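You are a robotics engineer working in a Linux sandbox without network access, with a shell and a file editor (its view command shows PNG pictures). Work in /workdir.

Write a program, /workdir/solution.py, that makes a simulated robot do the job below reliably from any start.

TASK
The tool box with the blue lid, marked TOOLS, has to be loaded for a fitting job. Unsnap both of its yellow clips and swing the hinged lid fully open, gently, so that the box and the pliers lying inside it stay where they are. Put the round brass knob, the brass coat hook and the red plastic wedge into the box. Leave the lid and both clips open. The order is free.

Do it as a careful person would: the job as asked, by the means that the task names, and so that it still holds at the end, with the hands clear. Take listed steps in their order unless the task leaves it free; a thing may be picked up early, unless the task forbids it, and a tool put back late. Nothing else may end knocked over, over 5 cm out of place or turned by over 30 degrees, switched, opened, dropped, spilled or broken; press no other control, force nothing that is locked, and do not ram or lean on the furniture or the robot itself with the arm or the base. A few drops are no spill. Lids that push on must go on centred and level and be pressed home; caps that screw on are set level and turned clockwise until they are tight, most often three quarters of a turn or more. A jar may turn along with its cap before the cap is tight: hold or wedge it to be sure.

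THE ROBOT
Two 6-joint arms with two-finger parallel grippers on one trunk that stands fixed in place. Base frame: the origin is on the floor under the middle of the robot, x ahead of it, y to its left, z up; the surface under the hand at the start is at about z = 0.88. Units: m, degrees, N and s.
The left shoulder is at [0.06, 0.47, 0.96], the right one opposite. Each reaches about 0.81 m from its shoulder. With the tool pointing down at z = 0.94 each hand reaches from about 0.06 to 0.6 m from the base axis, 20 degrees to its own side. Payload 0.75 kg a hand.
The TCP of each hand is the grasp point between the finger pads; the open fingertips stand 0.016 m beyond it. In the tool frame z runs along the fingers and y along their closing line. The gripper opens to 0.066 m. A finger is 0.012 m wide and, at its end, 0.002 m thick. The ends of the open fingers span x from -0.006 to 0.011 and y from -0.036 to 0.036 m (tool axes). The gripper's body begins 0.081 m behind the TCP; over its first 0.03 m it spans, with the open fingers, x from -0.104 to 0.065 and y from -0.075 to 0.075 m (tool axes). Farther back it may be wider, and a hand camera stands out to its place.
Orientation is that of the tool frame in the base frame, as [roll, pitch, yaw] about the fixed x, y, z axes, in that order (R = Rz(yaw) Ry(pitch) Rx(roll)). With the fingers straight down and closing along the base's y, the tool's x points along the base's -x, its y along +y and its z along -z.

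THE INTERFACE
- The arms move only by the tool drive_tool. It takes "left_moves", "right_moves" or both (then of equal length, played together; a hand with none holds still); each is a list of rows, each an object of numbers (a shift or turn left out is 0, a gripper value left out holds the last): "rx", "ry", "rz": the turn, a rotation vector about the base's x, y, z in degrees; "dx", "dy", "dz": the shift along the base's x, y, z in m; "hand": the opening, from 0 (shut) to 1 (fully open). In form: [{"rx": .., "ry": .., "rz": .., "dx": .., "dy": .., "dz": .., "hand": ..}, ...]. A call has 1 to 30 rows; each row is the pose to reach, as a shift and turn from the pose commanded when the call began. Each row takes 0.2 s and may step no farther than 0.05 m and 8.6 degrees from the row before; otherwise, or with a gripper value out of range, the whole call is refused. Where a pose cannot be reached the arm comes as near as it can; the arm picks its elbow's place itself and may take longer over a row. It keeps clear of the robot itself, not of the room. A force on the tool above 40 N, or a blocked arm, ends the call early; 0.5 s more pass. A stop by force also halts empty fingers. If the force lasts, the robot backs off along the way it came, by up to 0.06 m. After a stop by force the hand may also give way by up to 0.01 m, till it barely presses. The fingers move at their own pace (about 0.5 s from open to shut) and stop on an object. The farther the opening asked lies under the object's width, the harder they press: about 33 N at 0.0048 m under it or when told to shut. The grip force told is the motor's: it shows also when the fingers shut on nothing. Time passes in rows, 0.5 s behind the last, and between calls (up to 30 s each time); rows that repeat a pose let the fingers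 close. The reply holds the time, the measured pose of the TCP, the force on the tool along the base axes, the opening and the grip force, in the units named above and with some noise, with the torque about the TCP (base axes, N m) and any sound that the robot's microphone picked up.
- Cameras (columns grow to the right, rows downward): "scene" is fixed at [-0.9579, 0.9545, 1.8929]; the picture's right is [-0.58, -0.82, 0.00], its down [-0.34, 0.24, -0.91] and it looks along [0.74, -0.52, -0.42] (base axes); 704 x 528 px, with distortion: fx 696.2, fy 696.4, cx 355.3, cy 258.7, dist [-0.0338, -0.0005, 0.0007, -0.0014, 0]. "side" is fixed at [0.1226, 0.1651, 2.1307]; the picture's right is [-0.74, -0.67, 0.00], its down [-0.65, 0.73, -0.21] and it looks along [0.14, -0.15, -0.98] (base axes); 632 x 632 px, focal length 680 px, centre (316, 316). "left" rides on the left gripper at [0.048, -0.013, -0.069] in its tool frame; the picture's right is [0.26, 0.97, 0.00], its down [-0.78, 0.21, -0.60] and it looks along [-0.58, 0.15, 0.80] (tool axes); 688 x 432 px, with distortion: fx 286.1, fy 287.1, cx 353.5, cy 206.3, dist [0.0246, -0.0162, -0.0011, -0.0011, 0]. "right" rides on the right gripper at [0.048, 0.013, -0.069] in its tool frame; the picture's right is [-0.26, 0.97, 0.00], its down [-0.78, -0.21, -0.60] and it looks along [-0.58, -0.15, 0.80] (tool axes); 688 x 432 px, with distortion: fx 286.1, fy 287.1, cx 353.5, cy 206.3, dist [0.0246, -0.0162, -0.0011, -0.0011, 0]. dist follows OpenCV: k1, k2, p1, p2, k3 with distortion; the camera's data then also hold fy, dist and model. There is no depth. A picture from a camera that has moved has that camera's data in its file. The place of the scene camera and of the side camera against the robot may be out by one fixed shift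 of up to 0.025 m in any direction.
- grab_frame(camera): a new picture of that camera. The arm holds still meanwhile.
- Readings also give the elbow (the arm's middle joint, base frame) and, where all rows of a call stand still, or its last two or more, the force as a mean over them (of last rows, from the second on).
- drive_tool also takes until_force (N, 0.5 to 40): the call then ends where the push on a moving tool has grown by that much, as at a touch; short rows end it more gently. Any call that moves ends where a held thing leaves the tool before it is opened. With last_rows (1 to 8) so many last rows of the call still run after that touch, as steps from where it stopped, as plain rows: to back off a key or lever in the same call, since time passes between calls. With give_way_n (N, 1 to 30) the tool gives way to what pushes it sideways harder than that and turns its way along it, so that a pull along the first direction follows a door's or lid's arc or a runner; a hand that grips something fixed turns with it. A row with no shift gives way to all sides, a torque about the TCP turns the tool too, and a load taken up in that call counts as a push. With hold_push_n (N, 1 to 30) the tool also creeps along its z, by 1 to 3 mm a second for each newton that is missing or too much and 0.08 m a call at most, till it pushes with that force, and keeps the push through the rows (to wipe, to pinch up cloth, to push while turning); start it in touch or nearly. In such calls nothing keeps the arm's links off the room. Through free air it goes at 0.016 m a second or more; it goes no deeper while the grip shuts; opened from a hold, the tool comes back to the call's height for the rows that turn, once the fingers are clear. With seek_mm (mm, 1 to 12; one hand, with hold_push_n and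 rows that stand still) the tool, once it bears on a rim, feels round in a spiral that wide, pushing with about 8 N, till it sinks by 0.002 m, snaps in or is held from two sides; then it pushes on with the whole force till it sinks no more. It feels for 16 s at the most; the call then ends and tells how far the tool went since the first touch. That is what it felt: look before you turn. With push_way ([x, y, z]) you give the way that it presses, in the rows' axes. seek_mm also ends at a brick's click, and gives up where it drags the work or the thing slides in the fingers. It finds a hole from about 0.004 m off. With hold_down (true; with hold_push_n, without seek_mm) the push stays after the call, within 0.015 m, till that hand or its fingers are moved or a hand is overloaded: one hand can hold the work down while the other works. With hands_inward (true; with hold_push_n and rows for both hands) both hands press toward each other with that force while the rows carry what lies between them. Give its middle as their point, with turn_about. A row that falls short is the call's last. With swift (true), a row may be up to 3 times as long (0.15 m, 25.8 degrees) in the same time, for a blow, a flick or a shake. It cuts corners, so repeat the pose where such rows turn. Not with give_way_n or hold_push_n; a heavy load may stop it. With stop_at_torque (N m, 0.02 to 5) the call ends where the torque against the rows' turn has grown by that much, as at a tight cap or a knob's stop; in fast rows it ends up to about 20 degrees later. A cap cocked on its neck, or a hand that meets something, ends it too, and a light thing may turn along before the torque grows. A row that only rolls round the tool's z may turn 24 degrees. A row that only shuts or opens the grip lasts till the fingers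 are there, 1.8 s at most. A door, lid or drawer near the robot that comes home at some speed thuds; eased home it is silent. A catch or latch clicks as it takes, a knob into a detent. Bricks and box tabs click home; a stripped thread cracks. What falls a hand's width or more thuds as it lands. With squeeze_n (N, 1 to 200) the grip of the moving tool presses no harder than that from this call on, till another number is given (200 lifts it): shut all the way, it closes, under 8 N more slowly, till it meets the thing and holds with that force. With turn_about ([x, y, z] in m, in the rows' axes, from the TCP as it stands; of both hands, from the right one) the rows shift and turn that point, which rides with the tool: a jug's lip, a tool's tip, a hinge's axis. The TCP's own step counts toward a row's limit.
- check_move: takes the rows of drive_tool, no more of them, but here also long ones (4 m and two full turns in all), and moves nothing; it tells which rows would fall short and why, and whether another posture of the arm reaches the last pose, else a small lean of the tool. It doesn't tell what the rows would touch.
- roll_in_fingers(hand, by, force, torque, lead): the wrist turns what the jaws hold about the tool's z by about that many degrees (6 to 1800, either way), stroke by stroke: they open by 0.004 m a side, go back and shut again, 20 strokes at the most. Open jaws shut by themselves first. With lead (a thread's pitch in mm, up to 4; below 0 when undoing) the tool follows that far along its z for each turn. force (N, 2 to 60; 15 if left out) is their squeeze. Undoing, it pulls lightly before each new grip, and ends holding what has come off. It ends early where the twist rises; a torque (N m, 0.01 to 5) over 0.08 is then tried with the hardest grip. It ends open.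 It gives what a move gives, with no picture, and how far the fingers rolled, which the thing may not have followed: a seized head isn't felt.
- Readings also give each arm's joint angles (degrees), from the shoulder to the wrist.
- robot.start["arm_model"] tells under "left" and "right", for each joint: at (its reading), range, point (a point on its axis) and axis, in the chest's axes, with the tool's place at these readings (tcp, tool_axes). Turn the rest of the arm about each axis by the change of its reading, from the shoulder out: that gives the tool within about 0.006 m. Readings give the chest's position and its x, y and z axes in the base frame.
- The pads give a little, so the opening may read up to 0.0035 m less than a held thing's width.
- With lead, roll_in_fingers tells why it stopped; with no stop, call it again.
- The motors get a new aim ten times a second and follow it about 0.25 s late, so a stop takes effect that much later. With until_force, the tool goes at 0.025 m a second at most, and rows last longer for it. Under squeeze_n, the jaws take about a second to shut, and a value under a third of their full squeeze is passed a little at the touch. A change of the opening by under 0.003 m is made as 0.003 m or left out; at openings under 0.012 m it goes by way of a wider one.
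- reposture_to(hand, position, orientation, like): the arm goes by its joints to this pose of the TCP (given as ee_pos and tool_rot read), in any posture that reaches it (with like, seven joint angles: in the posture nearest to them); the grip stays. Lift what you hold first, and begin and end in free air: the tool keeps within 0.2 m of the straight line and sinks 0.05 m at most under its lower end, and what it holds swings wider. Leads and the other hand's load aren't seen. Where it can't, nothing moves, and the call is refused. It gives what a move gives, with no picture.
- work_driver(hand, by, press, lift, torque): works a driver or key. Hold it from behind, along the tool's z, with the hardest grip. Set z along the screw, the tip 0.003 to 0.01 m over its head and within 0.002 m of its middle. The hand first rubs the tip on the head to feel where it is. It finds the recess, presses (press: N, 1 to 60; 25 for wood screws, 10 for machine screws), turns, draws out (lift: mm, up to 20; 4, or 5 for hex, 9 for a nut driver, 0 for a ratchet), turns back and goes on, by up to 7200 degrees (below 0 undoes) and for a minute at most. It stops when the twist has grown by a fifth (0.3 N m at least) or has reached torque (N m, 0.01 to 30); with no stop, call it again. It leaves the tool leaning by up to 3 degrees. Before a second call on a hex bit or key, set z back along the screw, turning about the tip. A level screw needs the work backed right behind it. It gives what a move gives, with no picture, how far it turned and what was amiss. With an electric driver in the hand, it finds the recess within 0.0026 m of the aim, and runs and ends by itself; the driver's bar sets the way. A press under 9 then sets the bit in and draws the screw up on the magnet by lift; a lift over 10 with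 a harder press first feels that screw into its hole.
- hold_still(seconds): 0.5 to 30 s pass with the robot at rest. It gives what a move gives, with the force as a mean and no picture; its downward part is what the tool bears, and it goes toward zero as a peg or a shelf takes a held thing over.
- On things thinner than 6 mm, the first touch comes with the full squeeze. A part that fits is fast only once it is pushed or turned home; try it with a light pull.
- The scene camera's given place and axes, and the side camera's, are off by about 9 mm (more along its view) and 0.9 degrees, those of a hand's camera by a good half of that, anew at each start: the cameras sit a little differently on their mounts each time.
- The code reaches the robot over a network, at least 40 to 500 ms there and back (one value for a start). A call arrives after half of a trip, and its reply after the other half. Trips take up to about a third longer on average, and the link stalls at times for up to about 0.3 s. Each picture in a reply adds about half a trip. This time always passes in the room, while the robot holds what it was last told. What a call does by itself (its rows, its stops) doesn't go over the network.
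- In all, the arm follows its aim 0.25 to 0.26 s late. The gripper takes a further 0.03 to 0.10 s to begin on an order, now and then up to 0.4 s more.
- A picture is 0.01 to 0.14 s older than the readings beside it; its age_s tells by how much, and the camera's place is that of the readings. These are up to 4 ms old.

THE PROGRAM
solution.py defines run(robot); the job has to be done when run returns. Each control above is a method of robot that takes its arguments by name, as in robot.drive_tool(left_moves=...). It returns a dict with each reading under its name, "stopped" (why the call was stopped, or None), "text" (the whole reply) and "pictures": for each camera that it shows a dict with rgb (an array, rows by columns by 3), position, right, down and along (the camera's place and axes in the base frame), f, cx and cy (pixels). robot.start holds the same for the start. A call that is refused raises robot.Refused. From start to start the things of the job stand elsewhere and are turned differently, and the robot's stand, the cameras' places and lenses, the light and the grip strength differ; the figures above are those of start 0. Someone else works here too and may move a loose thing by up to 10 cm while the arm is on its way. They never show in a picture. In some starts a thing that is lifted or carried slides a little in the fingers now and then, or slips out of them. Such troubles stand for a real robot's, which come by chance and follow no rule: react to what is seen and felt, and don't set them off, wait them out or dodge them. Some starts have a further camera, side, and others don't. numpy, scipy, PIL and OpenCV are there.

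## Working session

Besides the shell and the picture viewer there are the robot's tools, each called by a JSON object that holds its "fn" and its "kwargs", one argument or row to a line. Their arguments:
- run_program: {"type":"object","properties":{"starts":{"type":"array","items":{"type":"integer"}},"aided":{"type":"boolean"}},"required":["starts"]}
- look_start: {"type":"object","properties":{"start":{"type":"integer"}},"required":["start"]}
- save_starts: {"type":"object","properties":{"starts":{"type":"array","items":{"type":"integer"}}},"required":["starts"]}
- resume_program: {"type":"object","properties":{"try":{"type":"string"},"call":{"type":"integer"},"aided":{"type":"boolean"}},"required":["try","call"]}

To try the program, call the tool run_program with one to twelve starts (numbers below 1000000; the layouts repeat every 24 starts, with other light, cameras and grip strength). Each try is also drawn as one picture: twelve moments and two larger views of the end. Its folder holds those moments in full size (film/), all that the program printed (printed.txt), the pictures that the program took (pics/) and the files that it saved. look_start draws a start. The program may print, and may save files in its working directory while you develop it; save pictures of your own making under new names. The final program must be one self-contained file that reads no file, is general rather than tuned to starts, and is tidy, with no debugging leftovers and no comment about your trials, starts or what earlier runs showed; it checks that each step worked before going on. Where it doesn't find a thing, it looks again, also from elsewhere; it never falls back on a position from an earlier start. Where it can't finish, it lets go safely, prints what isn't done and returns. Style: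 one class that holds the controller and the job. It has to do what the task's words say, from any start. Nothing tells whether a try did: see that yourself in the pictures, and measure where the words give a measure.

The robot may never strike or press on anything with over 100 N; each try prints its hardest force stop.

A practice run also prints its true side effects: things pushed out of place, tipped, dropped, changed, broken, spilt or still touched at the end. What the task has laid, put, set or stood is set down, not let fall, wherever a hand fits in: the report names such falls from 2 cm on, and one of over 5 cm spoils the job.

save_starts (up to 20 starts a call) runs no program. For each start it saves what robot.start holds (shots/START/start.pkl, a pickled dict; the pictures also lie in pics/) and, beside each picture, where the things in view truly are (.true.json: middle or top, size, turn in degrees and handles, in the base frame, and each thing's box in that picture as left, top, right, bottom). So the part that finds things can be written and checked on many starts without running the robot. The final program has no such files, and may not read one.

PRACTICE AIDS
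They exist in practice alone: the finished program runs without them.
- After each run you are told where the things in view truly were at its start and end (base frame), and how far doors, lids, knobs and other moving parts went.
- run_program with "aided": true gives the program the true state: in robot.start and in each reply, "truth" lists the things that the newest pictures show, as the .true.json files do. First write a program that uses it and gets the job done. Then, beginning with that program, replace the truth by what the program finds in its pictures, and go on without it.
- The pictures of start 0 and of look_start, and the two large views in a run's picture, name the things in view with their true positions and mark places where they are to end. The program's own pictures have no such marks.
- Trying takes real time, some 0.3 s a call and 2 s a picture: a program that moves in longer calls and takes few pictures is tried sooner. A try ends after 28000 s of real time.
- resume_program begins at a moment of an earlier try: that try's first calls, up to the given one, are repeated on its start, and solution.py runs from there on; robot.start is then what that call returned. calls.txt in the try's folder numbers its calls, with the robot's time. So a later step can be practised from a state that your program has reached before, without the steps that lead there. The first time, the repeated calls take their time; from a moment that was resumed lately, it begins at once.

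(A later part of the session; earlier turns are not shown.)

```bash
cd /workdir && cat solution.py | sed -n 421,800p
```

```text
    def back_off(self, hand):
        """Draws the tool back along itself, as far as that gains it room."""
        tcp, axes = self.pose(hand)
        path = self.inverse(hand, tcp - np.linspace(0, 0.2, 11)[:, None] * axes[:, 2], axes)
        path = path[:max(1, np.cumprod(self.slack(path) > 0).sum())]
        gaps = self.clearance(hand, path, self.room_blocks() + self.box_blocks(), self.width(hand))
        self.trim[hand] = np.zeros(6)
        self.drive({hand: path[:np.minimum(gaps, 0.025).argmax() + 1]}, step=0.015)

    # ---------------------------------------------------------------- cameras

    def view(self, hand):
        """A picture of a hand camera, freed of distortion, with the camera's nominal place on the tool."""
        picture = self.robot.grab_frame(camera=hand)["pictures"][hand]
        lens = np.array([[picture["f"], 0, picture["cx"]], [0, picture.get("fy", picture["f"]), picture["cy"]], Z])
        rgb = np.ascontiguousarray(picture["rgb"], np.uint8)
        maps = cv2.initUndistortRectifyMap(lens, np.array(picture.get("dist", [0.0] * 5)), None, lens,
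                                           rgb.shape[1::-1], cv2.CV_32FC1)
        motors = self.motors(hand)
        tcp, axes = self.forward(hand, motors)[:2]
        return {"hand": hand, "motors": motors, "lens": lens, "opening": self.width(hand),
                "rgb": cv2.remap(rgb, *maps, cv2.INTER_CUBIC, borderMode=cv2.BORDER_REPLICATE),
                "mount": (picture["position"] - tcp) @ axes,
                "mount axes": axes.T @ frame(np.array(picture["along"]), np.array(picture["right"]))}

    def camera(self, view, error=None):
        """The true place and axes of the camera that took a view."""
        error = self.error[view["hand"]] if error is None else error
        tcp, axes = self.forward(view["hand"], view["motors"] + error[:6])[:2]
        return (tcp + axes @ (view["mount"] + error[6:9]),
                axes @ Rotation.from_rotvec(error[9:]).as_matrix() @ view["mount axes"])

    @staticmethod
    def matches(views):
        """Features that two views share: the views' numbers and the two rays in camera axes."""
        sift, features, shared = cv2.SIFT_create(900, contrastThreshold=0.02), [], []
        for view in views:
            grey = cv2.cvtColor(view["rgb"], cv2.COLOR_RGB2GRAY)
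            bright = cv2.medianBlur(grey, 9) > 0.35 * np.percentile(grey, 95)
            points, looks = sift.detectAndCompute(grey, cv2.erode(bright.astype(np.uint8), np.ones((7, 7))))
            if len(points) > 20:
                pixels = np.array([(*point.pt, 1) for point in points]) - [0.25, 0.25, 0]
                features.append((unit(pixels @ np.linalg.inv(view["lens"]).T), np.sqrt(looks / looks.sum(1)[:, None])))
            else:
                features.append(None)
        for i, j in itertools.combinations([k for k, found in enumerate(features) if found], 2):
            unlike = 1 - features[i][1] @ features[j][1].T
            best, two = unlike.argmin(1), np.partition(unlike, 1, axis=1)[:, :2]
            good = (unlike.argmin(0)[best] == np.arange(len(best))) & (two[:, 0] < 0.6 * two[:, 1])
            shared.append(np.c_[np.tile([i, j], (good.sum(), 1)), features[i][0][good], features[j][0][best[good]]])
        shared = np.vstack(shared)
        return shared[:, :2].astype(int).T, shared[:, 2:].reshape(-1, 2, 3).transpose(1, 0, 2)

    def calibrate(self, views):
        """Finds each arm's errors, such that shared features' rays meet, and the drawers; tells whether it did."""
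        pairs, rays = self.matches(views)
        spread = np.tile(ERROR_SPREAD, 2)

        def meet(scaled):
            errors = dict(zip(HANDS, (scaled * spread).reshape(2, 12)))
            places, axes = map(np.array, zip(*(self.camera(view, errors[view["hand"]]) for view in views)))
            (a, b), base = apply(axes[pairs], rays), places[pairs[1]] - places[pairs[0]]
            normal = np.cross(a, b)
            miss = (normal * base).sum(1) / np.sqrt((np.cross(a, base) ** 2 + np.cross(b, base) ** 2).sum(1) + 1e-9)
            depths = [(np.cross(base, ray) * normal).sum(1) / ((normal ** 2).sum(1) + 1e-9) for ray in (b, a)]
            return miss, np.array(depths), places[pairs[0]] + depths[0][:, None] * a

        scaled = np.zeros(24)
        for tolerance in np.geomspace(3 * DEG, 0.07 * DEG, 22):
            miss, depths, points = meet(scaled)
            near = (depths.min(0) > 0.1) & (depths.max(0) < 1.0) & (points[:, 2] > BENCH - 0.1)
            weight = near / (tolerance * (1 + (miss / (2 * tolerance)) ** 2)) * 0.4
            slope = np.array([meet(scaled + 1e-4 * e)[0] - miss for e in np.eye(24)]).T / 1e-4 * weight[:, None]
            scaled -= np.linalg.solve(slope.T @ slope + np.eye(24), slope.T @ (miss * weight) + scaled)
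        self.error = dict(zip(HANDS, (scaled * spread).reshape(2, 12)))
        good = near & (abs(miss) < 3 * tolerance)
        self.wall = np.median(points[good & (points[:, 2] > BENCH + 0.02), 0]) - HANDLE_DEPTH
        return good.sum() > 400

    def survey(self, scatter):
        """Looks round with both hands, from postures that stray from the usual ones by up to that angle."""
        views = [self.view(hand) for hand in HANDS]
        for posture in SURVEY + self.random.uniform(-scatter, scatter, SURVEY.shape):
            self.drive({hand: [posture * MIRROR[hand]] for hand in HANDS}, FULL_OPENING)
            views += [self.view(hand) for hand in HANDS]
        self.drive({hand: [REST] for hand in HANDS})
        return views

    def look(self, target, way, distance, hands=None):
        """A view of a point, along about that way and from that far or somewhat more; None if no arm gets one."""
        for hand in hands or sorted(HANDS, key=lambda hand: abs(self.shoulder[hand][1] - target[1])):
            ways, far = unit(unit(way) + self.random.normal(0, 0.25, (2000, 3))), self.random.uniform(0, 0.14, 2000)
            axes = frame(ways, self.random.normal(size=(2000, 3)))
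            tcps = target - (distance + far)[:, None] * (axes @ [-0.15, 0, 1])
            postures, eyes = self.inverse(hand, tcps, axes), tcps + axes @ [0.048, 0, -0.069]
            sight = eyes[:, None] + (target - eyes)[:, None] * np.linspace(0, 0.88, 24)[:, None]
            effort = np.linalg.norm(postures - self.posture(hand), axis=1)
            cost = 3 * np.arccos(ways @ unit(way)) + 15 * far + 0.4 * effort
            usable = np.flatnonzero(self.slack(postures) > 4 * DEG)
            usable = usable[self.clearance(hand, postures[usable], self.room_blocks() + self.box_blocks()) > 0.03]
            usable = usable[distance_to(self.box_blocks(), sight[usable]).min(1) > 0.01]
            if len(usable):
                self.travel(hand, postures[usable[cost[usable].argmin()]])
                return self.view(hand)
        return None

    # ---------------------------------------------------------------- seeing

    def silhouette(self, view, parts):
        """The pixels that convex parts cover in a view."""
        if "place" not in view:
            view["place"], axes = self.camera(view)
            view["projection"] = axes @ view["lens"].T
        mask = np.zeros(view["rgb"].shape[:2], np.uint8)
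        for part in parts:
            points = (part - view["place"]) @ view["projection"]
            ahead = points[:, 2] > 0.01
            if not ahead.all():
                front, back = points[ahead, None], points[~ahead]
                cut = front + (back - front) * (front[..., 2:] - 0.01) / (front - back)[..., 2:]
                points = np.vstack([points[ahead], cut.reshape(-1, 3)])
            if len(points):
                outline = cv2.convexHull((16 * points[:, :2] / points[:, 2:]).astype(np.int32))
                cv2.fillConvexPoly(mask, outline, 1, shift=4)
        return mask

    def fingers(self, view):
        tcp, axes = self.forward(view["hand"], view["motors"] + self.error[view["hand"]][:6])[:2]
        finger = np.vstack([grid((-0.009, 0.013), (-0.003, 0.005), (TIP + 0.003,)),
                            grid((-0.009, 0.022), (-0.003, 0.051), (-0.075,))]) + Y * view["opening"] / 2
        return [tcp + finger * [1, side, 1] @ axes.T for side in (1, -1)]

    def drawer_fronts(self):
        return grid((self.wall + 0.02, 3), (-3, 3), (BENCH, 3))

    @staticmethod
    def chroma(view):
        red, green, blue = np.moveaxis(np.log(cv2.GaussianBlur(view["rgb"].astype(np.float32), (0, 0), 0.8) + 8), -1, 0)
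        return np.dstack([red - green, blue - green])

    def balance(self, views):
        """Takes each camera's white from the labels of the drawers."""
        labels = grid((self.wall,), (-0.6, 0.4), (BENCH + 0.05, BENCH + 0.45))
        for hand in HANDS:
            samples = []
            for view in (view for view in views if view["hand"] == hand):
                dimmest = view["rgb"].min(2)
                shown = (self.silhouette(view, [labels]) > 0) & (view["rgb"].max(2) < 250)
                samples.append(self.chroma(view)[shown & (dimmest > 0.6 * np.percentile(dimmest, 99))])
            self.white[hand] = np.median(np.vstack(samples), axis=0)

    @staticmethod
    def glare(view):
        """The wide overexposed patches of a view that has many; in those, wood looks like brass."""
        bright = (view["rgb"][..., :2] > (248, 200)).all(2).astype(np.uint8)
        return cv2.morphologyEx(bright, cv2.MORPH_OPEN, np.ones((15, 15))) & (bright.mean() > 0.03)

    def evidence(self, views, colour, screens=()):
        """For each view, how each pixel speaks for (1) or against (-1) a colour; 0 where something hides it."""
        maps = []
        for view in views:
            chroma = self.chroma(view) - self.white[view["hand"]]
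            tests = [(chroma @ np.float32(weights) - threshold) / soft for *weights, threshold, soft in COLOURS[colour]]
            hidden = self.silhouette(view, [*screens, *self.fingers(view)])
            if colour == "brass":
                hidden |= self.glare(view)
            maps.append((view, np.clip(np.min(tests, axis=0), -1, 1) * (1 - hidden)))
        return maps

    def tally(self, maps, parts):
        """Over the parts' silhouettes: the sum of the evidence and the count of pixels that give any."""
        total = count = 0.0
        for view, evidence in maps:
            mask = self.silhouette(view, parts)
            left, top, width, height = cv2.boundingRect(mask)
            covered = evidence[top:top + height, left:left + width] * mask[top:top + height, left:left + width]
            total, count = total + covered.sum(), count + np.count_nonzero(covered)
        return total, count

    def agreement(self, maps, parts, least=60):
        """From -1 to 1: how well the pixels under the parts have their colour; near 0 if too few show."""
        total, count = self.tally(maps, parts)
        return total / max(count, least)

    def peaks(self, maps, height, size, count):
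        """The places on a level over the bench where the views agree best on a patch of about that size."""
        xs, ys = self.wall + np.arange(-BENCH_DEPTH - 0.02, 0.04, 0.004), np.arange(-1.0, 0.8, 0.004)
        points = np.dstack([*np.meshgrid(xs, ys, indexing="ij"), np.full((len(xs), len(ys)), height)])
        total, seen = np.zeros((2, len(xs), len(ys)), np.float32)
        for view, evidence in maps:
            pixels = ((points - view["place"]) @ view["projection"]).astype(np.float32)
            pixels = np.where(pixels[..., 2:] > 0.01, pixels[..., :2] / np.maximum(pixels[..., 2:], 0.01), -9)
            level = cv2.dilate(cv2.remap(evidence, pixels, None, cv2.INTER_LINEAR), np.ones((3, 3)))
            total, seen = total + level, seen + (level != 0)
        votes = np.maximum(total / (seen + 0.5), 0)
        patches = cv2.GaussianBlur(votes, (0, 0), size / 0.012, borderType=cv2.BORDER_CONSTANT)
        tops = np.argwhere((patches == cv2.dilate(patches, np.ones((11, 11)))) & (patches > 0.02))
        return [points[i, j, :2] for i, j in sorted(tops, key=lambda top: -patches[tuple(top)])[:count]]

    @staticmethod
    def climb(merit, start, steps, rounds=4):
        """A pattern search for the best values near the start."""
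        best, value = np.array(start, float), merit(start)
        for moves in (np.diag(steps) / 2 ** k for k in range(rounds)):
            for _ in range(8):
                before = value
                for move in (*moves, *-moves):
                    tried = merit(best + move)
                    if tried > value:
                        best, value = best + move, tried
                if value == before:
                    break
        return best, value

    def lid_parts(self, angle, box=None):
        origin, axes = self.lid_frame(angle, box)
        return [origin + corners(part) @ axes.T for part in LID]

    def clip_parts(self, side, angle, box=None):
        origin, axes = self.box_frame(box)
        return [origin + (CLIP_PIVOT * [1, side, 1] + corners(part) @ turn(0, side * angle)) @ axes.T for part in CLIP]

    def find_box(self, views, side=None):
        """Places the box by its lid and clips, and reads the clip on that side; tells whether the views agree."""
        blue, yellow = self.evidence(views, "blue"), self.evidence(views, "yellow")
        starts = [self.box] if self.sightings else [(*spot, 0) for spot in self.peaks(blue, BENCH + HEIGHT, 0.2, 2)]
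        clips = dict(self.clips)

        def clip_parts(box):
            return [part for key in ([side] if side else clips) for part in self.clip_parts(key, clips[key], box)]

        def merit(box):
            return self.tally(blue, self.lid_parts(self.lid, box))[0] + 2 * self.tally(yellow, clip_parts(box))[0]

        for box in starts:
            for _ in range(2):
                if side:
                    clips[side] = self.best_angle(yellow, lambda angle: self.clip_parts(side, angle, box))
                box = self.climb(merit, box, [0.016, 0.016, 4 * DEG], 6)[0]
            if (self.agreement(blue, self.lid_parts(self.lid, box)) > 0.6
                    and self.agreement(yellow, clip_parts(box), 600) > (0.3 if side else -0.3)):
                self.box, self.clips = box, clips
                self.sightings = [box] + [old for old in self.sightings if np.linalg.norm((old - box)[:2]) < 0.015]
                return True
        return False

    def best_angle(self, maps, parts):
        return max(np.arange(0, 105) * DEG, key=lambda angle: self.tally(maps, parts(angle))[0])

    def find_cups(self, views):
        self.cups = []
        for colour in ("blue", "yellow"):
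            maps = self.evidence(views, colour, self.screens())
            for place in self.peaks(maps, BENCH + 0.05, 0.1, 2):
                place = self.climb(lambda at: self.tally(maps, [CUP[0] + [*at, BENCH]])[0], place, [0.016, 0.016])[0]
                if self.agreement(maps, [CUP[0] + [*place, BENCH]], 1) > -0.3:
                    self.cups.append(place)
                    break

    def screens(self):
        """Whatever hides the bench or the floor of the box."""
        return ([self.drawer_fronts()] + [corners(cuboid, 0.004) for cuboid in self.box_blocks()]
                + [CUP[0] * 1.2 + [*place, BENCH - 0.006] for place in self.cups])

    def in_box(self, place):
        origin, axes = self.box_frame()
        x, y = (place[:2] - origin[:2]) @ axes[:2, :2]
        return abs(x) < HALF_DEPTH and abs(y) < HALF_LENGTH

    def thing_frame(self, place):
        return np.array([*place[:2], BENCH + WALL * self.in_box(place)]), turn(2, place[2])

    def thing_parts(self, name, rest, place):
        origin, axes = self.thing_frame(np.asarray(place))
        return [origin + part @ axes.T for part in THINGS[name][1][rest][0]]

    def thing_blocks(self, name):
        rest, place = self.found[name]
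        return [block(part.min(0), part.max(0), *self.thing_frame(place)) for part in THINGS[name][1][rest][0]]

    def bulk(self, name):
        """Points over the upper and lower face of the cuboid round a thing, in its own frame."""
        points = np.vstack(THINGS[name][1][self.found[name][0]][0])
        return points.min(0) + grid(np.linspace(0, 1, 7), np.linspace(0, 1, 4), (0, 1)) * np.ptp(points, axis=0)

    def fit_thing(self, maps, name, spot):
        """How much a thing can explain near a spot, with its way of lying and its place."""
        fits = []
        for rest, (parts, _) in enumerate(THINGS[name][1]):
            def merit(place):
                return self.tally(maps, self.thing_parts(name, rest, place))[0]

            middle = np.mean([part.mean(0) for part in parts], axis=0)
            rough = [self.climb(merit, (*(spot - (turn(2, yaw) @ middle)[:2]), yaw), [0.01, 0.01, 12 * DEG], 2)
                     for yaw in np.arange(0, 360, 24) * DEG]
            starts = [start for start, _ in sorted(rough, key=lambda fit: -fit[1])[:4]]
            for start in (*starts, starts[0] + [0, 0, np.pi]):
                place, value = self.climb(merit, start, [0.002, 0.002, 3 * DEG], 3)
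                fits.append((value * (0.92 if rest else 1), name, rest, place))
        return max(fits, key=lambda fit: fit[0])

    def shows(self, maps, name, rest, place, share, agreement):
        """Whether a view shows that share of a thing at a place, from near enough and with that agreement."""
        (view, evidence), parts = maps[0], self.thing_parts(name, rest, place)
        points = (np.vstack(parts) - view["place"]) @ view["projection"]
        pixels = points[:, :2] / np.maximum(points[:, 2:], 0.01)
        framed = ((pixels > 0) & (pixels < evidence.shape[::-1])).all(1).mean()
        total, count = self.tally(maps, parts)
        return (points[:, 2].max() < 0.42 and framed * count > share * self.silhouette(view, parts).sum()
                and total > (0.1 if self.in_box(place) else agreement) * count)

    def thing_evidence(self, views, name):
        others = [cuboid for other in self.found if other != name for cuboid in self.thing_blocks(other)]
        return self.evidence(views, THINGS[name][0], self.screens() + [corners(cuboid, 0.004) for cuboid in others])

    def recognise(self, view, name, lenient=False):
        """Notes the first thing of that one's colour that a view clearly shows; returns the spots left to look at.

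        If lenient, a thing in the box may be mostly hidden, as when it has slipped onto the pliers.
        """
        maps = self.thing_evidence([view], name)
        spots = self.peaks(maps, BENCH + 0.008, 0.04, 3)
        for spot in spots:
            # What has been found may have been moved about on the bench, but not into the box or out of it.
            barred = [other for other, (_, place) in self.found.items() if self.in_box(place) or self.in_box(spot)]
            alike = [other for other in THINGS if THINGS[other][0] == THINGS[name][0] and other not in barred]
            _, best, rest, place = max((self.fit_thing(maps, other, spot) for other in alike), key=lambda fit: fit[0])
            share = 0.3 if lenient and best == name and self.in_box(place) else 0.8
            if self.shows(maps, best, rest, place, share=share, agreement=0.55):
                self.found[best] = rest, place
                return [other for other in spots if other is not spot]
        return spots

    def track(self, hand, name):
        """Corrects a thing's place from a new view; tells whether it is still about where it was."""
        maps, (rest, before) = self.thing_evidence([self.view(hand)], name), self.found[name]
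        steps = [0.003, 0.003, 0 if THINGS[name][1][rest][1][5] else 3 * DEG]
        place = self.climb(lambda at: self.tally(maps, self.thing_parts(name, rest, at))[0], before, steps)[0]
        if not self.shows(maps, name, rest, place, share=0.4, agreement=0.3):
            return False
        self.found[name] = rest, place
        return np.linalg.norm((place - before) * [1, 1, 0.06]) < 0.015

    def locate(self, name, spots=()):
        """Finds a thing: where it was last, at the given spots, or else anywhere on the bench or in the box."""
        spots = [*([self.found.pop(name)[1][:2]] if name in self.found else []), *spots]
        wider = [*grid(self.wall - np.array([0.26, 0.09]), np.arange(-0.75, 0.6, 0.16)),
                 *(self.box[:2] + grid((0.02,), (-0.12, 0, 0.12)))]
        wider.sort(key=lambda spot: np.linalg.norm(spot - [*spots, self.box[:2]][0]))
        tried, views, allowed = [], [], 9
        while spots or wider:
            spot, distance = (spots.pop(0), 0.1) if spots else (wider.pop(0), 0.22)
            if distance > 0.2:
                allowed += 2
            elif len(tried) < allowed and sum(np.linalg.norm(spot - earlier) < 0.03 for earlier in tried) < 2:
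                tried.append(spot)
            else:
                continue
            view = self.look(np.r_[spot, BENCH + 0.012], -Z, distance)
            if view:
                views.append(view)
                spots += self.recognise(view, name)
            if name in self.found:
                return
        for view in views:
            self.recognise(view, name, lenient=True)
            if name in self.found:
                return
        raise RuntimeError(f"the {name} was not found")

    # ---------------------------------------------------------------- planning

    def strain(self, hand, name, tcps, tools, opening):
        """The price of paths, on which a thing is handled, for coming near the joint limits or anything else."""
        paths, blocks = self.inverse(hand, tcps, tools), self.room_blocks(without=name) + self.box_blocks()
        cost = price((8 * DEG - self.slack(paths).min(1)) / (6.5 * DEG), abs(np.diff(paths, axis=1)).max((1, 2)))
        usable = cost < BARRED + 4
        gap = self.clearance(hand, paths[usable].reshape(-1, 6), blocks, opening, tips_down=True)
        cost[usable] += price((0.022 - gap.reshape(-1, paths.shape[1]).min(1)) / 0.016)
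        return cost + 3 * BARRED * ~usable
```

```bash
cd /workdir && cat solution.py | sed -n 801,1180p
```

```text
    def holds(self, hand, name, place=None, press=False):
        """The ways to grasp a thing, or to press on it, the cheapest first; TCP and tool axes are in its frame."""
        rest, place = self.found[name][0], self.found[name][1] if place is None else place
        x, y, height, tips, width, is_round, top = THINGS[name][1][rest][1]
        if press:
            height, tips, width = top, top, 0.0
        spin, tilt = DEG * grid(range(0, 360, 20 if is_round or press else 180), range(-50, 51, 5)).T
        tools = turn(2, spin) @ turn(1, tilt) @ DOWN
        depth = (height - tips - 0.006 * abs(np.sin(tilt))) / np.cos(tilt)
        tcps = [x, y, height] + (depth - TIP)[:, None] * tools[..., 2]
        origin, axes = self.thing_frame(place)
        points = origin + (tcps[:, None] - tools[:, None, :, 2] * [[0], [APPROACH]]) @ axes.T
        cost = self.strain(hand, name, points, (axes @ tools)[:, None], 0 if press else FULL_OPENING) + 0.3 * abs(tilt)
        cost += 6 * price(1 - self.inverse(hand, points[:, 0], axes @ tools)[:, 2] / STRETCHED)
        loads = (self.bulk(name) - tcps[:, None]) @ tools
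        return [{"price": cost[i], "hand": hand, "tilt": tilt[i], "tcp": tcps[i], "axes": tools[i], "width": width,
                 "load": loads[i], "touch": press or tips < 0.005} for i in np.argsort(cost) if cost[i] < BARRED]

    def landing(self, name, holds):
        """The best of the holds for setting a thing down on a free spot in the box, with the way up from there."""
        if not holds:
            return {"price": 9 * BARRED}
        hand, width, (origin, axes) = holds[0]["hand"], holds[0]["width"], self.box_frame()
        blocks, middle = self.room_blocks(without=name) + self.box_blocks(), self.bulk(name)[:, 2].mean()
        prices, tilts, loads = (np.array([hold[key] for hold in holds]) for key in ("price", "tilt", "load"))
        # What is sought: the palm's place in the box, the tool's turn, and its lean on the way up.
        lowest = np.array([-0.025, -0.14, -2 * np.pi, -25 * DEG, -20 * DEG, 0])
        highest = np.array([0.025, 0.14, 2 * np.pi, 25 * DEG, 20 * DEG, 40 * DEG])

        def rate(chosen, values):
            x, y, yaw, pitch, roll, lean = values.T
            tool = turn(2, yaw) @ turn(0, roll) @ turn(1, tilts[chosen] + pitch) @ DOWN
            heights = (loads[chosen] @ flip(tool))[..., 2]
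            tips = tool[:, 2] @ grid((-0.006, 0.006), (-width / 2, width / 2), (TIP,)).T
            hang = np.minimum(heights.min(1), tips.min(1))
            tcp = origin + np.c_[x, y, WALL + 0.002 - hang] @ axes.T + tool @ [0.02, 0, 0.11] * [1, 1, 0]
            rise = np.linspace(0, HEIGHT + 0.03, 5)[:, None]
            tcps = tcp[:, None] + rise * (tool[..., 2] / tool[:, 2:, 2])[:, None]
            leaning = unit(np.cross(Z, self.shoulder[hand] - tcp)) * lean[:, None]
            leaning = leaning[:, None] * [[0], [0], [0], [0.5], [1]]
            tools = Rotation.from_rotvec(leaning.reshape(-1, 3)).as_matrix().reshape(-1, 5, 3, 3) @ tool[:, None]
            cost = prices[chosen] + self.strain(hand, name, tcps, tools, width + 2 * RELEASE)
            usable = cost < 3 * BARRED
            points = tcps[usable, :, None] + loads[chosen][usable, None] @ flip(tools[usable])
            points[:, 0, :, 2] = BENCH + 2 * WALL
            across, along, up = np.moveaxis(abs((points - origin) @ axes), -1, 0)
            inside = np.maximum(np.minimum(HALF_DEPTH - across, HALF_LENGTH - along) - WALL, up - HEIGHT).min((1, 2))
            cost[usable] += price((0.018 - inside) / 0.012, (0.015 - distance_to(blocks, points).min((1, 2))) / 0.013)
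            drop = heights.mean(1) - hang - middle
            return cost + price(drop / 0.016, pitch ** 2 / 0.3, roll ** 2 / 0.2, lean / 2), tcps, tools

        odds = np.exp(prices.min() - prices)
        chosen = self.random.choice(len(holds), 5000, p=odds / odds.sum())
        values = self.random.uniform(lowest, highest, (5000, 6))
        for spread in np.geomspace(0.15, 0.01, 10):
            ranked = np.argsort(rate(chosen, values)[0])
            kinds = np.round(values[ranked, 2] % (2 * np.pi) / 0.3) + 100 * np.round(values[ranked, 1] / 0.1)
            best = ranked[np.sort(np.unique(kinds, return_index=True)[1])][:int(160 * spread) + 1]
            copies = np.tile(best, 700 // len(best))
            varied = np.arange(len(copies)) >= len(best)
            noise = self.random.normal(0, spread, (len(copies), 6)) * [0.06, 0.12, 2, 1.3, 1, 1.4]
            chosen, values = chosen[copies], np.clip(values[copies] + varied[:, None] * noise, lowest, highest)
            swap = varied & (self.random.random(len(chosen)) < 0.4)
            wanted = tilts[chosen[swap]] + self.random.normal(0, 2 * spread, swap.sum())
            chosen[swap] = (prices + 20 * abs(tilts - wanted[:, None])).argmin(1)
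        cost, tcps, tools = rate(chosen, values)
        best = cost.argmin()
        return {"price": cost[best], "hold": holds[chosen[best]], "tcps": tcps[best], "axes": tools[best]}

    def shifts(self, name, handover):
        """Sweeps (x, y, yaw) of a thing to spots round it or round the handover spot that are free and safe."""
        place = self.found[name][1]
        ends = np.vstack([self.random.normal(place, [0.08, 0.08, 50 * DEG], (150, 3)),
                          self.random.normal([*handover, place[2]], [0.012, 0.04, 70 * DEG], (200, 3))])
        ends[:, 0], ends[::4, 2] = np.maximum(ends[:, 0], handover[0]), place[2]
        sweeps = np.linspace(np.broadcast_to(place, ends.shape), ends, 7, axis=1)
        points = (sweeps * [1, 1, 0] + Z * BENCH)[:, :, None] + self.bulk(name) @ flip(turn(2, sweeps[..., 2]))
        gaps = distance_to(self.room_blocks(without=name) + self.box_blocks(), points).min(2)
        on_bench = abs(ends[:, 1] - self.box[1]) <= max(abs(place[1] - self.box[1]), 0.45)
        return sweeps[on_bench & (gaps.min(1) >= min(gaps[0, 0] - 0.001, 0.008)) & (gaps[:, -1] > 0.015)]

    def shifting(self, name):
        """The best way to bring a thing to a handier place on the bench, carried or drawn by the fingertips."""
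        place = self.found[name][1]
        # Both hands reach the handover spot, beside the box and as near the bench's edge as a thing may be set.
        handover = np.array([self.wall - BENCH_DEPTH + 0.045, self.box[1] + np.copysign(0.29, place[1] - self.box[1])])
        sweeps, moves = self.shifts(name, handover), {}
        origins, axes = sweeps * [1, 1, 0] + Z * BENCH, turn(2, sweeps[..., 2])
        length, spun = np.linalg.norm((sweeps[:, -1] - place)[:, :2], axis=1), sweeps[:, -1, 2] != place[2]
        for hand, press in itertools.product(HANDS, (False, True)):
            for hold in self.holds(hand, name, press=press)[:12]:
                tcps, tools = origins + axes @ hold["tcp"], (axes @ hold["axes"])[:, [*range(7), -1]]
                tcps = np.concatenate([tcps, tcps[:, -1:] - APPROACH * tools[:, -1:, :, 2]], axis=1)
                cost = hold["price"] + self.strain(hand, name, tcps, tools, hold["width"] + 2 * RELEASE) + 4 * length
                for i, *move in zip(itertools.count(), cost + press * (2 + BARRED * spun), tcps, tools):
                    if move[0] < moves.get(i, {"price": BARRED})["price"]:
                        moves[i] = dict(zip(("price", "tcps", "axes"), move), hold=hold, end=sweeps[i, -1])
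        # A move that only brings the thing nearer to the handover spot is the last resort.
        plans = [dict(move, price=BARRED / 2 + move["price"] + 50 * np.linalg.norm(move["end"][:2] - handover))
                 for move in moves.values()]
        for taker in HANDS:
            onward = [(move, holds) for move in moves.values() if (holds := self.holds(taker, name, move["end"]))]
            onward.sort(key=lambda pair: pair[0]["price"] + 3 * pair[1][0]["price"])
            for move, holds in onward[:2]:
                plans.append(dict(move, price=move["price"] + self.landing(name, holds)["price"]))
        return min(plans, key=lambda plan: plan["price"], default={"price": 9 * BARRED})

    # ---------------------------------------------------------------- the box

    def view_clip(self, side, distance):
        origin, axes = self.box_frame()
        return self.look(origin + axes @ [-0.135, side * 0.11, 0.145], axes @ [0.7, 0, -1], distance, [SIDES[side]])

    def inspect_clip(self, side):
        """Looks at a clip, notes its angle and corrects the place of the box."""
        for distance in (0.15, 0.15, 0.25):
            view = self.view_clip(side, distance)
            if view and self.find_box([view], side):
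                return
        raise RuntimeError("a clip could not be seen")

    def open_clip(self, side):
        """Takes a clip by its fin and turns it until its bar is off the lid."""
        hand = SIDES[side]
        self.inspect_clip(side)
        for _ in range(3):
            if self.clips[side] > CLIP_OPEN - 10 * DEG:
                return
            origin, axes = self.box_frame()
            tcp, back = origin + axes @ [FIN_FRONT - 0.006, side * CLIP_PIVOT[1], CLIP_PIVOT[2]], -axes[:, 0]
            start = self.clips[side] if self.clips[side] > 8 * DEG else 0
            tools = axes @ turn(0, -side * np.linspace(start, CLIP_OPEN + 10 * DEG, 11)) @ frame(X, Z)
            self.travel(hand, self.inverse(hand, tcp + APPROACH * back, tools[0]))
            self.grip(hand, 0.035)
            for gap in (APPROACH, 0.012):
                self.slide(hand, tcp + gap * back, tools[0])
                self.settle(hand, tcp + gap * back, tools[0])
            for _ in range(3):
                self.slide(hand, tcp, tools[0])
                width = self.grip(hand, 0)
                if 0.002 < width < 0.011:
                    # Drawing back a little keeps the soft arm from shoving the box toward the drawers.
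                    self.drive({hand: self.inverse(hand, tcp + 0.002 * back, tools[1:]) + self.trim[hand]})
                    self.clips[side], tools = CLIP_OPEN, tools[::-1]
                    break
                self.grip(hand, 0.035)
                tcp = tcp + 0.006 * (back if width > 0.01 else -back)
            self.grip(hand, 0.035)
            self.slide(hand, tcp + 0.06 * back, tools[0])
            self.grip(hand, FULL_OPENING)
            self.inspect_clip(side)
        if self.clips[side] <= CLIP_OPEN - 10 * DEG:
            raise RuntimeError(f"the {hand} clip did not open")

    def inspect_lid(self, hand):
        for distance in (0.2, 0.2, 0.3):
            origin, axes = self.box_frame()
            view = self.look(origin + axes @ [0, 0, 0.24], axes @ [1, 0, -0.5], distance, [hand])
            maps = self.evidence([view] if view else [], "blue")
            angle = self.best_angle(maps, self.lid_parts)
            if self.agreement(maps, self.lid_parts(angle), 5000) > 0.6:
                self.lid = min(angle, LID_OPEN)
                return
        raise RuntimeError("the lid could not be seen")

    def inspect_box(self):
        """Finds the open box anew, as it may have been pushed; what lies in it has gone along."""
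        before, contents = self.box, {name: found for name, found in self.found.items() if self.in_box(found[1])}
        for distance in (0.15, 0.2, 0.25):
            views = [view for side in SIDES if (view := self.view_clip(side, distance))]
            if self.find_box(views):
                for name, (rest, place) in contents.items():
                    self.found[name] = rest, self.box + turn(2, self.box[2] - before[2]) @ (place - before)
                return
        raise RuntimeError("the box could not be seen")

    def lifting_pose(self, angle, tool, gap=None):
        """The TCP with which the upper fingertip bears under the lid's tab; a gap keeps it off the tab."""
        radius = 0.2165 + 0.006 * np.clip((angle / DEG - 55) / 20, 0, 1)
        depth = min(TAB_STEP, LID_OPENING * np.cos(angle)) if gap is None else -gap
        origin, axes = self.lid_frame(angle)
        return origin + axes @ [-radius, 0, depth] - TIP * tool[:, 2] - (LID_OPENING / 2 + 0.001) * Z

    def open_lid(self):
        """Raises the lid on a fingertip and eases it back against its stop, or the drawers if they come first."""
        self.box = np.mean(self.sightings, axis=0)
        hand, (hinge, axes) = "left" if self.box[1] > 0 else "right", self.lid_frame(0)
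        room = np.arcsin(np.clip((self.wall - hinge[0] - LID_THICKNESS) / TAB_RADIUS, -1, 1))
        top = min(LID_OPEN + 2 * DEG, 91.2 * DEG + room)
        if self.lid:
            self.inspect_lid(hand)
        start = min(self.lid, top - 12 * DEG) if self.lid > 6 * DEG else 0
        tool, back = axes @ frame(X, Y if hand == "left" else -Y), -axes[:, 0]
        tcp = self.lifting_pose(start, tool, gap=0.005)
        self.travel(hand, self.inverse(hand, tcp + APPROACH * back, tool))
        self.grip(hand, LID_OPENING)
        for gap in (APPROACH, 0):
            self.slide(hand, tcp + gap * back, tool)
            self.settle(hand, tcp + gap * back, tool)
        angles = np.r_[np.arange(start + 5 * DEG, top - 12 * DEG, 6 * DEG), top - 10 * DEG]
        self.trim[hand], self.lid = np.zeros(6), top
        self.drive({hand: [self.inverse(hand, self.lifting_pose(angle, tool), tool) for angle in angles]}, step=0.012)
        with contextlib.suppress(RuntimeError):
            self.slide(hand, self.lifting_pose(top, tool), tool, step=0.002)
        self.slide(hand, self.pose(hand)[0] + 0.06 * back + 0.005 * Z, tool)
        self.grip(hand, FULL_OPENING)
        self.inspect_lid(hand)
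        if self.lid < top - 10 * DEG:
            raise RuntimeError("the lid is not fully open")

    # ---------------------------------------------------------------- the things

    def hold_pose(self, name, hold, back=0.0):
        origin, axes = self.thing_frame(self.found[name][1])
        return origin + axes @ (hold["tcp"] - back * hold["axes"][:, 2]), axes @ hold["axes"]

    def take(self, name, hold):
        """Comes down on a thing, watching it, and grasps it or presses on it; returns how far above plan it did."""
        hand = hold["hand"]
        self.travel(hand, self.inverse(hand, *self.hold_pose(name, hold, APPROACH)))
        for back in (APPROACH, 0.018):
            self.slide(hand, *self.hold_pose(name, hold, back))
            self.settle(hand, *self.hold_pose(name, hold, back))
            if not self.track(hand, name):
                raise RuntimeError(f"the {name} is no longer where it was")
            if not hold["width"]:
                self.grip(hand, 0)
                break
        tcp, tool = self.hold_pose(name, hold)
        self.lower(hand, tcp, tool, hold["touch"])
        if hold["width"]:
            if abs(self.grip(hand, 0) - hold["width"]) > 0.006:
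                raise RuntimeError(f"the {name} was not grasped well")
            self.held = name, hold
            self.load[hand] = np.c_[hold["load"], np.full(len(hold["load"]), 0.001)]
        return self.pose(hand)[0][2] - tcp[2]

    def check_grasp(self):
        name, hold = self.held
        if self.width(hold["hand"]) < 0.003:
            raise RuntimeError(f"the {name} slipped from the fingers")

    def release(self, name, hold):
        """Opens the fingers just enough, and notes where the thing then lies."""
        hand = hold["hand"]
        tcp, tool = self.pose(hand)
        axes = tool @ hold["axes"].T
        place = np.r_[(tcp - axes @ hold["tcp"])[:2], np.arctan2(axes[1, 0], axes[0, 0])]
        self.found[name] = self.found[name][0], place
        self.held, self.load[hand] = None, np.zeros((0, 4))
        self.grip(hand, self.width(hand) + 2 * RELEASE)

    def shift(self, name, plan):
        """Moves a thing over the bench, just clear of it or drawn along under the fingertips."""
        hold, hand = plan["hold"], plan["hold"]["hand"]
        rise = self.take(name, hold) + (0.012 if hold["width"] else -0.006)
        tcps = plan["tcps"] + self.hold_pose(name, hold)[0] - plan["tcps"][0] + rise * Z
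        self.drive({hand: self.inverse(hand, tcps, plan["axes"])[:-1] + self.trim[hand]}, step=0.01)
        if hold["width"]:
            self.slide(hand, tcps[-2] - 0.011 * Z, plan["axes"][-1], step=0.005)
        self.release(name, hold)
        self.slide(hand, plan["tcps"][-1], plan["axes"][-1])
        self.grip(hand, FULL_OPENING)

    def put_in(self, name, plan):
        """Carries a thing into the box and sets it down; tells whether it is then seen to lie there."""
        hold, hand, tcps, tools = plan["hold"], plan["hold"]["hand"], plan["tcps"], plan["axes"]
        path = self.inverse(hand, tcps, tools)
        bottom = tcps[0] + self.take(name, hold) * Z
        self.slide(hand, *self.hold_pose(name, hold, APPROACH))
        self.check_grasp()
        self.travel(hand, path[-1])
        self.settle(hand, tcps[-1], tools[-1], within=0.003)
        self.check_grasp()
        self.drive({hand: path[-2:0:-1] + self.trim[hand]}, step=0.015)
        near = bottom + 0.3 * (tcps[1] - tcps[0])
        self.slide(hand, near, tools[0])
        with contextlib.suppress(RuntimeError):
            self.settle(hand, near, tools[0], within=0.003)
            self.slide(hand, bottom, tools[0], step=0.005)
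        if self.pose(hand)[0][2] > near[2]:
            raise RuntimeError(f"the {name} could not be lowered onto the floor of the box")
        self.release(name, hold)
        self.drive({hand: path[1:] + self.trim[hand]}, step=0.015)
        self.grip(hand, FULL_OPENING)
        return self.track(hand, name)

    def let_go(self):
        """After a failed step: sets down what is still held, where it was taken, and gets the hands clear."""
        if self.held:
            name, hold = self.held
            hand = hold["hand"]
            if self.width(hand) > 0.003:
                self.back_off(hand)
                self.travel(hand, self.inverse(hand, *self.hold_pose(name, hold, APPROACH)))
                self.slide(hand, *self.hold_pose(name, hold, 0.002), step=0.008)
            self.release(name, hold)
        for hand in HANDS:
            if abs(self.target[hand] - REST).max() > 1 * DEG:
                self.grip(hand, self.width(hand) + 2 * RELEASE)
                self.back_off(hand)
                self.grip(hand, FULL_OPENING)

    def stow(self, name):
        """Gets a thing into the box; one that lies awkwardly is first shifted on the bench."""
        shifts = 0
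        for _ in range(9):
            self.locate(name)
            if self.in_box(self.found[name][1]):
                return
            plans = [self.landing(name, self.holds(hand, name)) for hand in 2 * HANDS]
            plan = min(plans, key=lambda plan: plan["price"])
            detour = self.shifting(name) if plan["price"] > HANDY and shifts < 4 else plan
            try:
                if detour["price"] < min(plan["price"] - 0.5, BARRED):
                    shifts += 1
                    self.shift(name, detour)
                elif plan["price"] < BARRED and self.put_in(name, plan):
                    return
            except RuntimeError as trouble:
                print(f"Trying again, as {trouble}.")
                self.let_go()
                self.inspect_box()
        raise RuntimeError(f"the {name} could not be set down in it")

    # ---------------------------------------------------------------- the job

    def get_bearings(self):
        """Calibrates the arms, and finds the box and what stands and lies round it."""
        for scatter in (0, 3 * DEG, 3 * DEG):
            views = self.survey(scatter)
            if self.calibrate(views):
                self.balance(views)
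                if self.find_box(views):
                    break
        else:
            raise RuntimeError("the tool box was not found")
        self.find_cups(views)
        for name in LOAD:
            if name not in self.found:
                self.attempt(f"the {name}", self.locate, name,
                             self.peaks(self.thing_evidence(views, name), BENCH + 0.008, 0.04, 3))

    def attempt(self, what, step, *arguments):
        """Tries a step up to three times, getting the hands clear after each failure; tells whether it worked."""
        for failures in range(4):
            try:
                if failures or self.held:
                    self.let_go()
                if failures < 3:
                    step(*arguments)
                    return True
            except Exception as trouble:
                print(f"Trouble with {what}: {trouble}.")
        return False

    def run(self):
        undone = ["the left clip", "the right clip", "the lid", *(f"the {name}" for name in LOAD)]

        def do(what, step, *arguments):
            if self.attempt(what, step, *arguments):
                undone.remove(what)
            return what not in undone

        if (self.attempt("the first look", self.get_bearings)
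                and do("the left clip", self.open_clip, 1) and do("the right clip", self.open_clip, -1)
                and (do("the lid", self.open_lid) or self.lid > LID_CLEAR)
                and self.attempt("the pliers", self.locate, "pliers", [self.box[:2]])):
            # What lies on the side that the box stands away from goes first, while there is a choice of spots.
            sides = {name: (place[1] - self.box[1]) * self.box[1] for name, (_, place) in self.found.items()}
            for name in sorted(LOAD, key=lambda name: sides.get(name, 1) > 0):
                do(f"the {name}", self.stow, name)
        for hand in HANDS:
            self.attempt(f"the {hand} arm", self.park, hand)
        print(f"Not done: {', '.join(undone)}." if undone else "The box is open and loaded.")


def run(robot):
    ToolBoxJob(robot).run()
```

{"fn": "run_program", "kwargs": {
  "starts": [1200,1203,1205,1207,1208,1209,1213,1215,1217,1218,1220,1222]
}}

```text
start 1200: the program ran to its end; ended at 306 s after 166 calls; force stops 0; side effects: none; picture: runs/044_start1200/film.png
truly, at the start (base frame, m): tool box left latch middle [0.291, 0.23, 1.006], turned to 0.0 degrees (shut 0.0, open 90.0); tool box right latch middle [0.291, -0.01, 1.006], turned to 0.0 degrees (shut 0.0, open 90.0); tool box lid middle [0.408, 0.11, 1.048], turned to -0.0 degrees (shut 0.0, open 100.0); cabinet knob middle [0.388, -0.169, 0.892], turned -65.0 degrees; tool box middle [0.41, 0.11, 0.96], turned -90.0 degrees; coat hook middle [0.38, 0.414, 0.887], turned -33.0 degrees; levelling wedge middle [0.348, -0.329, 0.887], turned 41.0 degrees; parts cup middle [0.37, -0.51, 0.92], turned -90.0 degrees; screw cup middle [0.37, 0.67, 0.92], turned -90.0 degrees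; large wire connector middle [0.617, 0.309, 1.2], turned 85.0 degrees; large angle bracket middle [0.635, -0.315, 1.102], turned 9.0 degrees; medium loose tenon middle [0.636, 0.41, 1.025], turned -176.0 degrees; small loose tenon middle [0.64, 0.511, 1.024], turned -176.0 degrees; medium wire connector drawer middle [0.667, 0.432, 1.202], slid to 0.0 (shut 0.0, open 0.111); small metric wire connector drawer middle [0.667, -0.428, 1.1], slid to 0.0 (shut 0.0, open 0.111); medium metric fluted dowel drawer middle [0.667, 0.432, 1.1], slid to -0.0 (shut 0.0, open 0.111)
truly, at the end (base frame, m): tool box left latch middle [0.289, 0.238, 1.0], turned to 90.0 degrees (shut 0.0, open 90.0); tool box right latch middle [0.29, -0.014, 1.0], turned to 90.0 degrees (shut 0.0, open 90.0); tool box lid middle [0.539, 0.112, 1.143], turned to 100.0 degrees (shut 0.0, open 100.0); cabinet knob middle [0.46, 0.09, 0.897], turned -70.0 degrees; tool box middle [0.408, 0.112, 0.96], turned -90.0 degrees; coat hook middle [0.405, 0.251, 0.892], turned 92.0 degrees; levelling wedge middle [0.456, 0.011, 0.892], turned 91.0 degrees; pliers middle [0.401, 0.111, 0.893], turned -90.0 degrees; parts cup middle [0.37, -0.51, 0.92], turned -90.0 degrees; screw cup middle [0.37, 0.67, 0.92], turned -90.0 degrees; large wire connector middle [0.617, 0.309, 1.2], turned 85.0 degrees; medium loose tenon middle [0.636, 0.41, 1.025], turned -176.0 degrees; small loose tenon middle [0.64, 0.511, 1.024], turned -176.0 degrees; medium wire connector drawer middle [0.667, 0.432, 1.202], slid to 0.0 (shut 0.0, open 0.111); medium metric fluted dowel drawer middle [0.667, 0.432, 1.1], slid to -0.0 (shut 0.0, open 0.111); small wire connector drawer middle [0.667, 0.528, 1.202], slid to 0.0 (shut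 0.0, open 0.111)
truly, parts that move: tool box left latch turns from 0 (shut) to 90 (open) degrees: 0 at the start, 0 to 90 on the way, 90 at the end; tool box right latch turns from 0 (shut) to 90 (open) degrees: 0 at the start, 0 to 90 on the way, 90 at the end; tool box lid turns from 0 (shut) to 100 (open) degrees: -0 at the start, -0 to 100 on the way, 100 at the end; medium wire connector drawer slides from 0 (shut) to 111 (open) mm: 0 at the start, 0 to 0 on the way, 0 at the end; small metric wire connector drawer slides from 0 (shut) to 111 (open) mm: 0 at the start, 0 to 0 on the way, 0 at the end; medium metric fluted dowel drawer slides from 0 (shut) to 111 (open) mm: -0 at the start, -0 to -0 on the way, -0 at the end; small wire connector drawer slides from 0 (shut) to 111 (open) mm: 0 at the start, 0 to 0 on the way, 0 at the end; small door bumper drawer slides from 0 (shut) to 111 (open) mm: -0 at the start, -0 to -0 on the way, -0 at the end
The box is open and loaded.

start 1203: the program ran to its end; ended at 352 s after 183 calls; force stops 0; side effects: none; picture: runs/044_start1203/film.png
truly, at the start (base frame, m): tool box left latch middle [0.252, 0.17, 1.006], turned to 0.0 degrees (shut 0.0, open 90.0); tool box right latch middle [0.252, -0.07, 1.006], turned to 0.0 degrees (shut 0.0, open 90.0); tool box lid middle [0.369, 0.05, 1.048], turned to -0.0 degrees (shut 0.0, open 100.0); cabinet knob middle [0.278, -0.258, 0.892], turned 71.0 degrees; tool box middle [0.371, 0.05, 0.96], turned -90.0 degrees; coat hook middle [0.444, 0.376, 0.887], turned -96.0 degrees; levelling wedge middle [0.536, -0.366, 0.887], turned 155.0 degrees; parts cup middle [0.37, -0.51, 0.92], turned -90.0 degrees; screw cup middle [0.331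, 0.61, 0.92], turned -90.0 degrees; medium door bumper middle [0.619, 0.416, 1.26], turned -100.0 degrees; large angle bracket middle [0.635, -0.315, 1.102], turned 9.0 degrees; large angle bracket middle [0.633, -0.351, 1.102], turned -172.0 degrees; medium wire connector drawer middle [0.667, 0.432, 1.202], slid to 0.0 (shut 0.0, open 0.111); medium metric fluted dowel drawer middle [0.667, 0.432, 1.1], slid to -0.0 (shut 0.0, open 0.111); small metric wire connector drawer middle [0.667, -0.428, 1.1], slid to 0.0 (shut 0.0, open 0.111); small wire connector drawer middle [0.667, 0.528, 1.202], slid to 0.0 (shut 0.0, open 0.111)
truly, at the end (base frame, m): tool box left latch middle [0.252, 0.178, 1.0], turned to 90.0 degrees (shut 0.0, open 90.0); tool box right latch middle [0.251, -0.074, 1.0], turned to 90.0 degrees (shut 0.0, open 90.0); tool box lid middle [0.501, 0.051, 1.143], turned to 100.0 degrees (shut 0.0, open 100.0); cabinet knob middle [0.43, 0.011, 0.897], turned -1.0 degrees; tool box middle [0.37, 0.052, 0.96], turned -90.0 degrees; coat hook middle [0.371, 0.184, 0.892], turned 87.0 degrees; levelling wedge middle [0.414, -0.068, 0.892], turned 70.0 degrees; pliers middle [0.363, 0.051, 0.893], turned -90.0 degrees; parts cup middle [0.37, -0.51, 0.92], turned -90.0 degrees; screw cup middle [0.331, 0.61, 0.92], turned -90.0 degrees; medium door bumper middle [0.619, 0.416, 1.26], turned -100.0 degrees; large angle bracket middle [0.635, -0.315, 1.102], turned 9.0 degrees; large angle bracket middle [0.633, -0.351, 1.102], turned -172.0 degrees; small metric wire connector drawer middle [0.667, -0.428, 1.1], slid to 0.0 (shut 0.0, open 0.111); large metric wire connector drawer middle [0.667, -0.524, 1.1], slid to 0.0 (shut 0.0, open 0.111);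 medium wire connector drawer middle [0.667, 0.432, 1.202], slid to 0.0 (shut 0.0, open 0.111)
truly, parts that move: tool box left latch turns from 0 (shut) to 90 (open) degrees: 0 at the start, 0 to 90 on the way, 90 at the end; tool box right latch turns from 0 (shut) to 90 (open) degrees: 0 at the start, 0 to 90 on the way, 90 at the end; tool box lid turns from 0 (shut) to 100 (open) degrees: -0 at the start, -0 to 100 on the way, 100 at the end; medium wire connector drawer slides from 0 (shut) to 111 (open) mm: 0 at the start, 0 to 0 on the way, 0 at the end; medium metric fluted dowel drawer slides from 0 (shut) to 111 (open) mm: -0 at the start, -0 to -0 on the way, -0 at the end; small metric wire connector drawer slides from 0 (shut) to 111 (open) mm: 0 at the start, 0 to 0 on the way, 0 at the end; small wire connector drawer slides from 0 (shut) to 111 (open) mm: 0 at the start, 0 to 0 on the way, 0 at the end; small door bumper drawer slides from 0 (shut) to 111 (open) mm: -0 at the start, -0 to -0 on the way, -0 at the end
The box is open and loaded.

start 1205: the program ran to its end; ended at 400 s after 185 calls; force stops 0; side effects: none; picture: runs/044_start1205/film.png
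truly, at the start (base frame, m): tool box left latch middle [0.291, -0.007, 1.006], turned to 0.0 degrees (shut 0.0, open 90.0); tool box right latch middle [0.291, -0.247, 1.006], turned to 0.0 degrees (shut 0.0, open 90.0); tool box lid middle [0.408, -0.127, 1.048], turned to -0.0 degrees (shut 0.0, open 100.0); cabinet knob middle [0.287, -0.415, 0.892], turned 50.0 degrees; tool box middle [0.41, -0.127, 0.96], turned -90.0 degrees; coat hook middle [0.275, 0.213, 0.887], turned 83.0 degrees; levelling wedge middle [0.547, -0.481, 0.887], turned -84.0 degrees; screw cup middle [0.37, 0.433, 0.92], turned -90.0 degrees; parts cup middle [0.37, -0.61, 0.92], turned -90.0 degrees; large angle bracket middle [0.635, -0.415, 1.102], turned 9.0 degrees; small wire connector drawer middle [0.667, 0.428, 1.202], slid to 0.0 (shut 0.0, open 0.111); tiny wire connector drawer middle [0.667, 0.524, 1.202], slid to 0.0 (shut 0.0, open 0.111); small metric fluted dowel drawer middle [0.667, 0.428, 1.1], slid to 0.0 (shut 0.0, open 0.111); large angle bracket drawer middle [0.667, -0.432, 1.1], slid to 0.0 (shut 0.0, open 0.111); tiny metric fluted dowel drawer middle [0.667, 0.524, 1.1], slid to 0.0 (shut 0.0, open 0.111); small metric wire connector drawer middle [0.667, -0.528, 1.1], slid to 0.0 (shut 0.0, open 0.111)
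truly, at the end (base frame, m): tool box left latch middle [0.291, -0.004, 1.0], turned to 90.0 degrees (shut 0.0, open 90.0); tool box right latch middle [0.294, -0.256, 1.0], turned to 90.0 degrees (shut 0.0, open 90.0); tool box lid middle [0.542, -0.127, 1.143], turned to 100.0 degrees (shut 0.0, open 100.0); cabinet knob middle [0.439, -0.25, 0.897], turned -125.0 degrees; tool box middle [0.411, -0.129, 0.96], turned -89.0 degrees; coat hook middle [0.411, 0.012, 0.892], turned 89.0 degrees; levelling wedge middle [0.376, -0.248, 0.892], turned 110.0 degrees; pliers middle [0.404, -0.13, 0.893], turned -89.0 degrees; screw cup middle [0.37, 0.433, 0.92], turned -90.0 degrees; parts cup middle [0.37, -0.61, 0.92], turned -90.0 degrees; large angle bracket middle [0.635, -0.415, 1.102], turned 9.0 degrees; large angle bracket drawer middle [0.667, -0.432, 1.1], slid to 0.0 (shut 0.0, open 0.111); small metric wire connector drawer middle [0.667, -0.528, 1.1], slid to 0.0 (shut 0.0, open 0.111); small wire connector drawer middle [0.667, 0.428, 1.202], slid to 0.0 (shut 0.0, open 0.111); tiny wire connector drawer middle [0.667, 0.524, 1.202], slid to 0.0 (shut 0.0, open 0.111); small metric fluted dowel drawer middle [0.667, 0.428, 1.1], slid to 0.0 (shut 0.0, open 0.111)
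truly, parts that move: tool box left latch turns from 0 (shut) to 90 (open) degrees: 0 at the start, 0 to 90 on the way, 90 at the end; tool box right latch turns from 0 (shut) to 90 (open) degrees: 0 at the start, 0 to 90 on the way, 90 at the end; tool box lid turns from 0 (shut) to 100 (open) degrees: -0 at the start, -0 to 100 on the way, 100 at the end; small wire connector drawer slides from 0 (shut) to 111 (open) mm: 0 at the start, 0 to 0 on the way, 0 at the end; tiny wire connector drawer slides from 0 (shut) to 111 (open) mm: 0 at the start, 0 to 0 on the way, 0 at the end; small metric fluted dowel drawer slides from 0 (shut) to 111 (open) mm: 0 at the start, 0 to 0 on the way, 0 at the end; large angle bracket drawer slides from 0 (shut) to 111 (open) mm: 0 at the start, 0 to 0 on the way, 0 at the end; tiny metric fluted dowel drawer slides from 0 (shut) to 111 (open) mm: 0 at the start, 0 to 0 on the way, 0 at the end
The box is open and loaded.

start 1207: the program ran to its end; ended at 338 s after 155 calls; force stops 0; side effects: none; picture: runs/044_start1207/film.png
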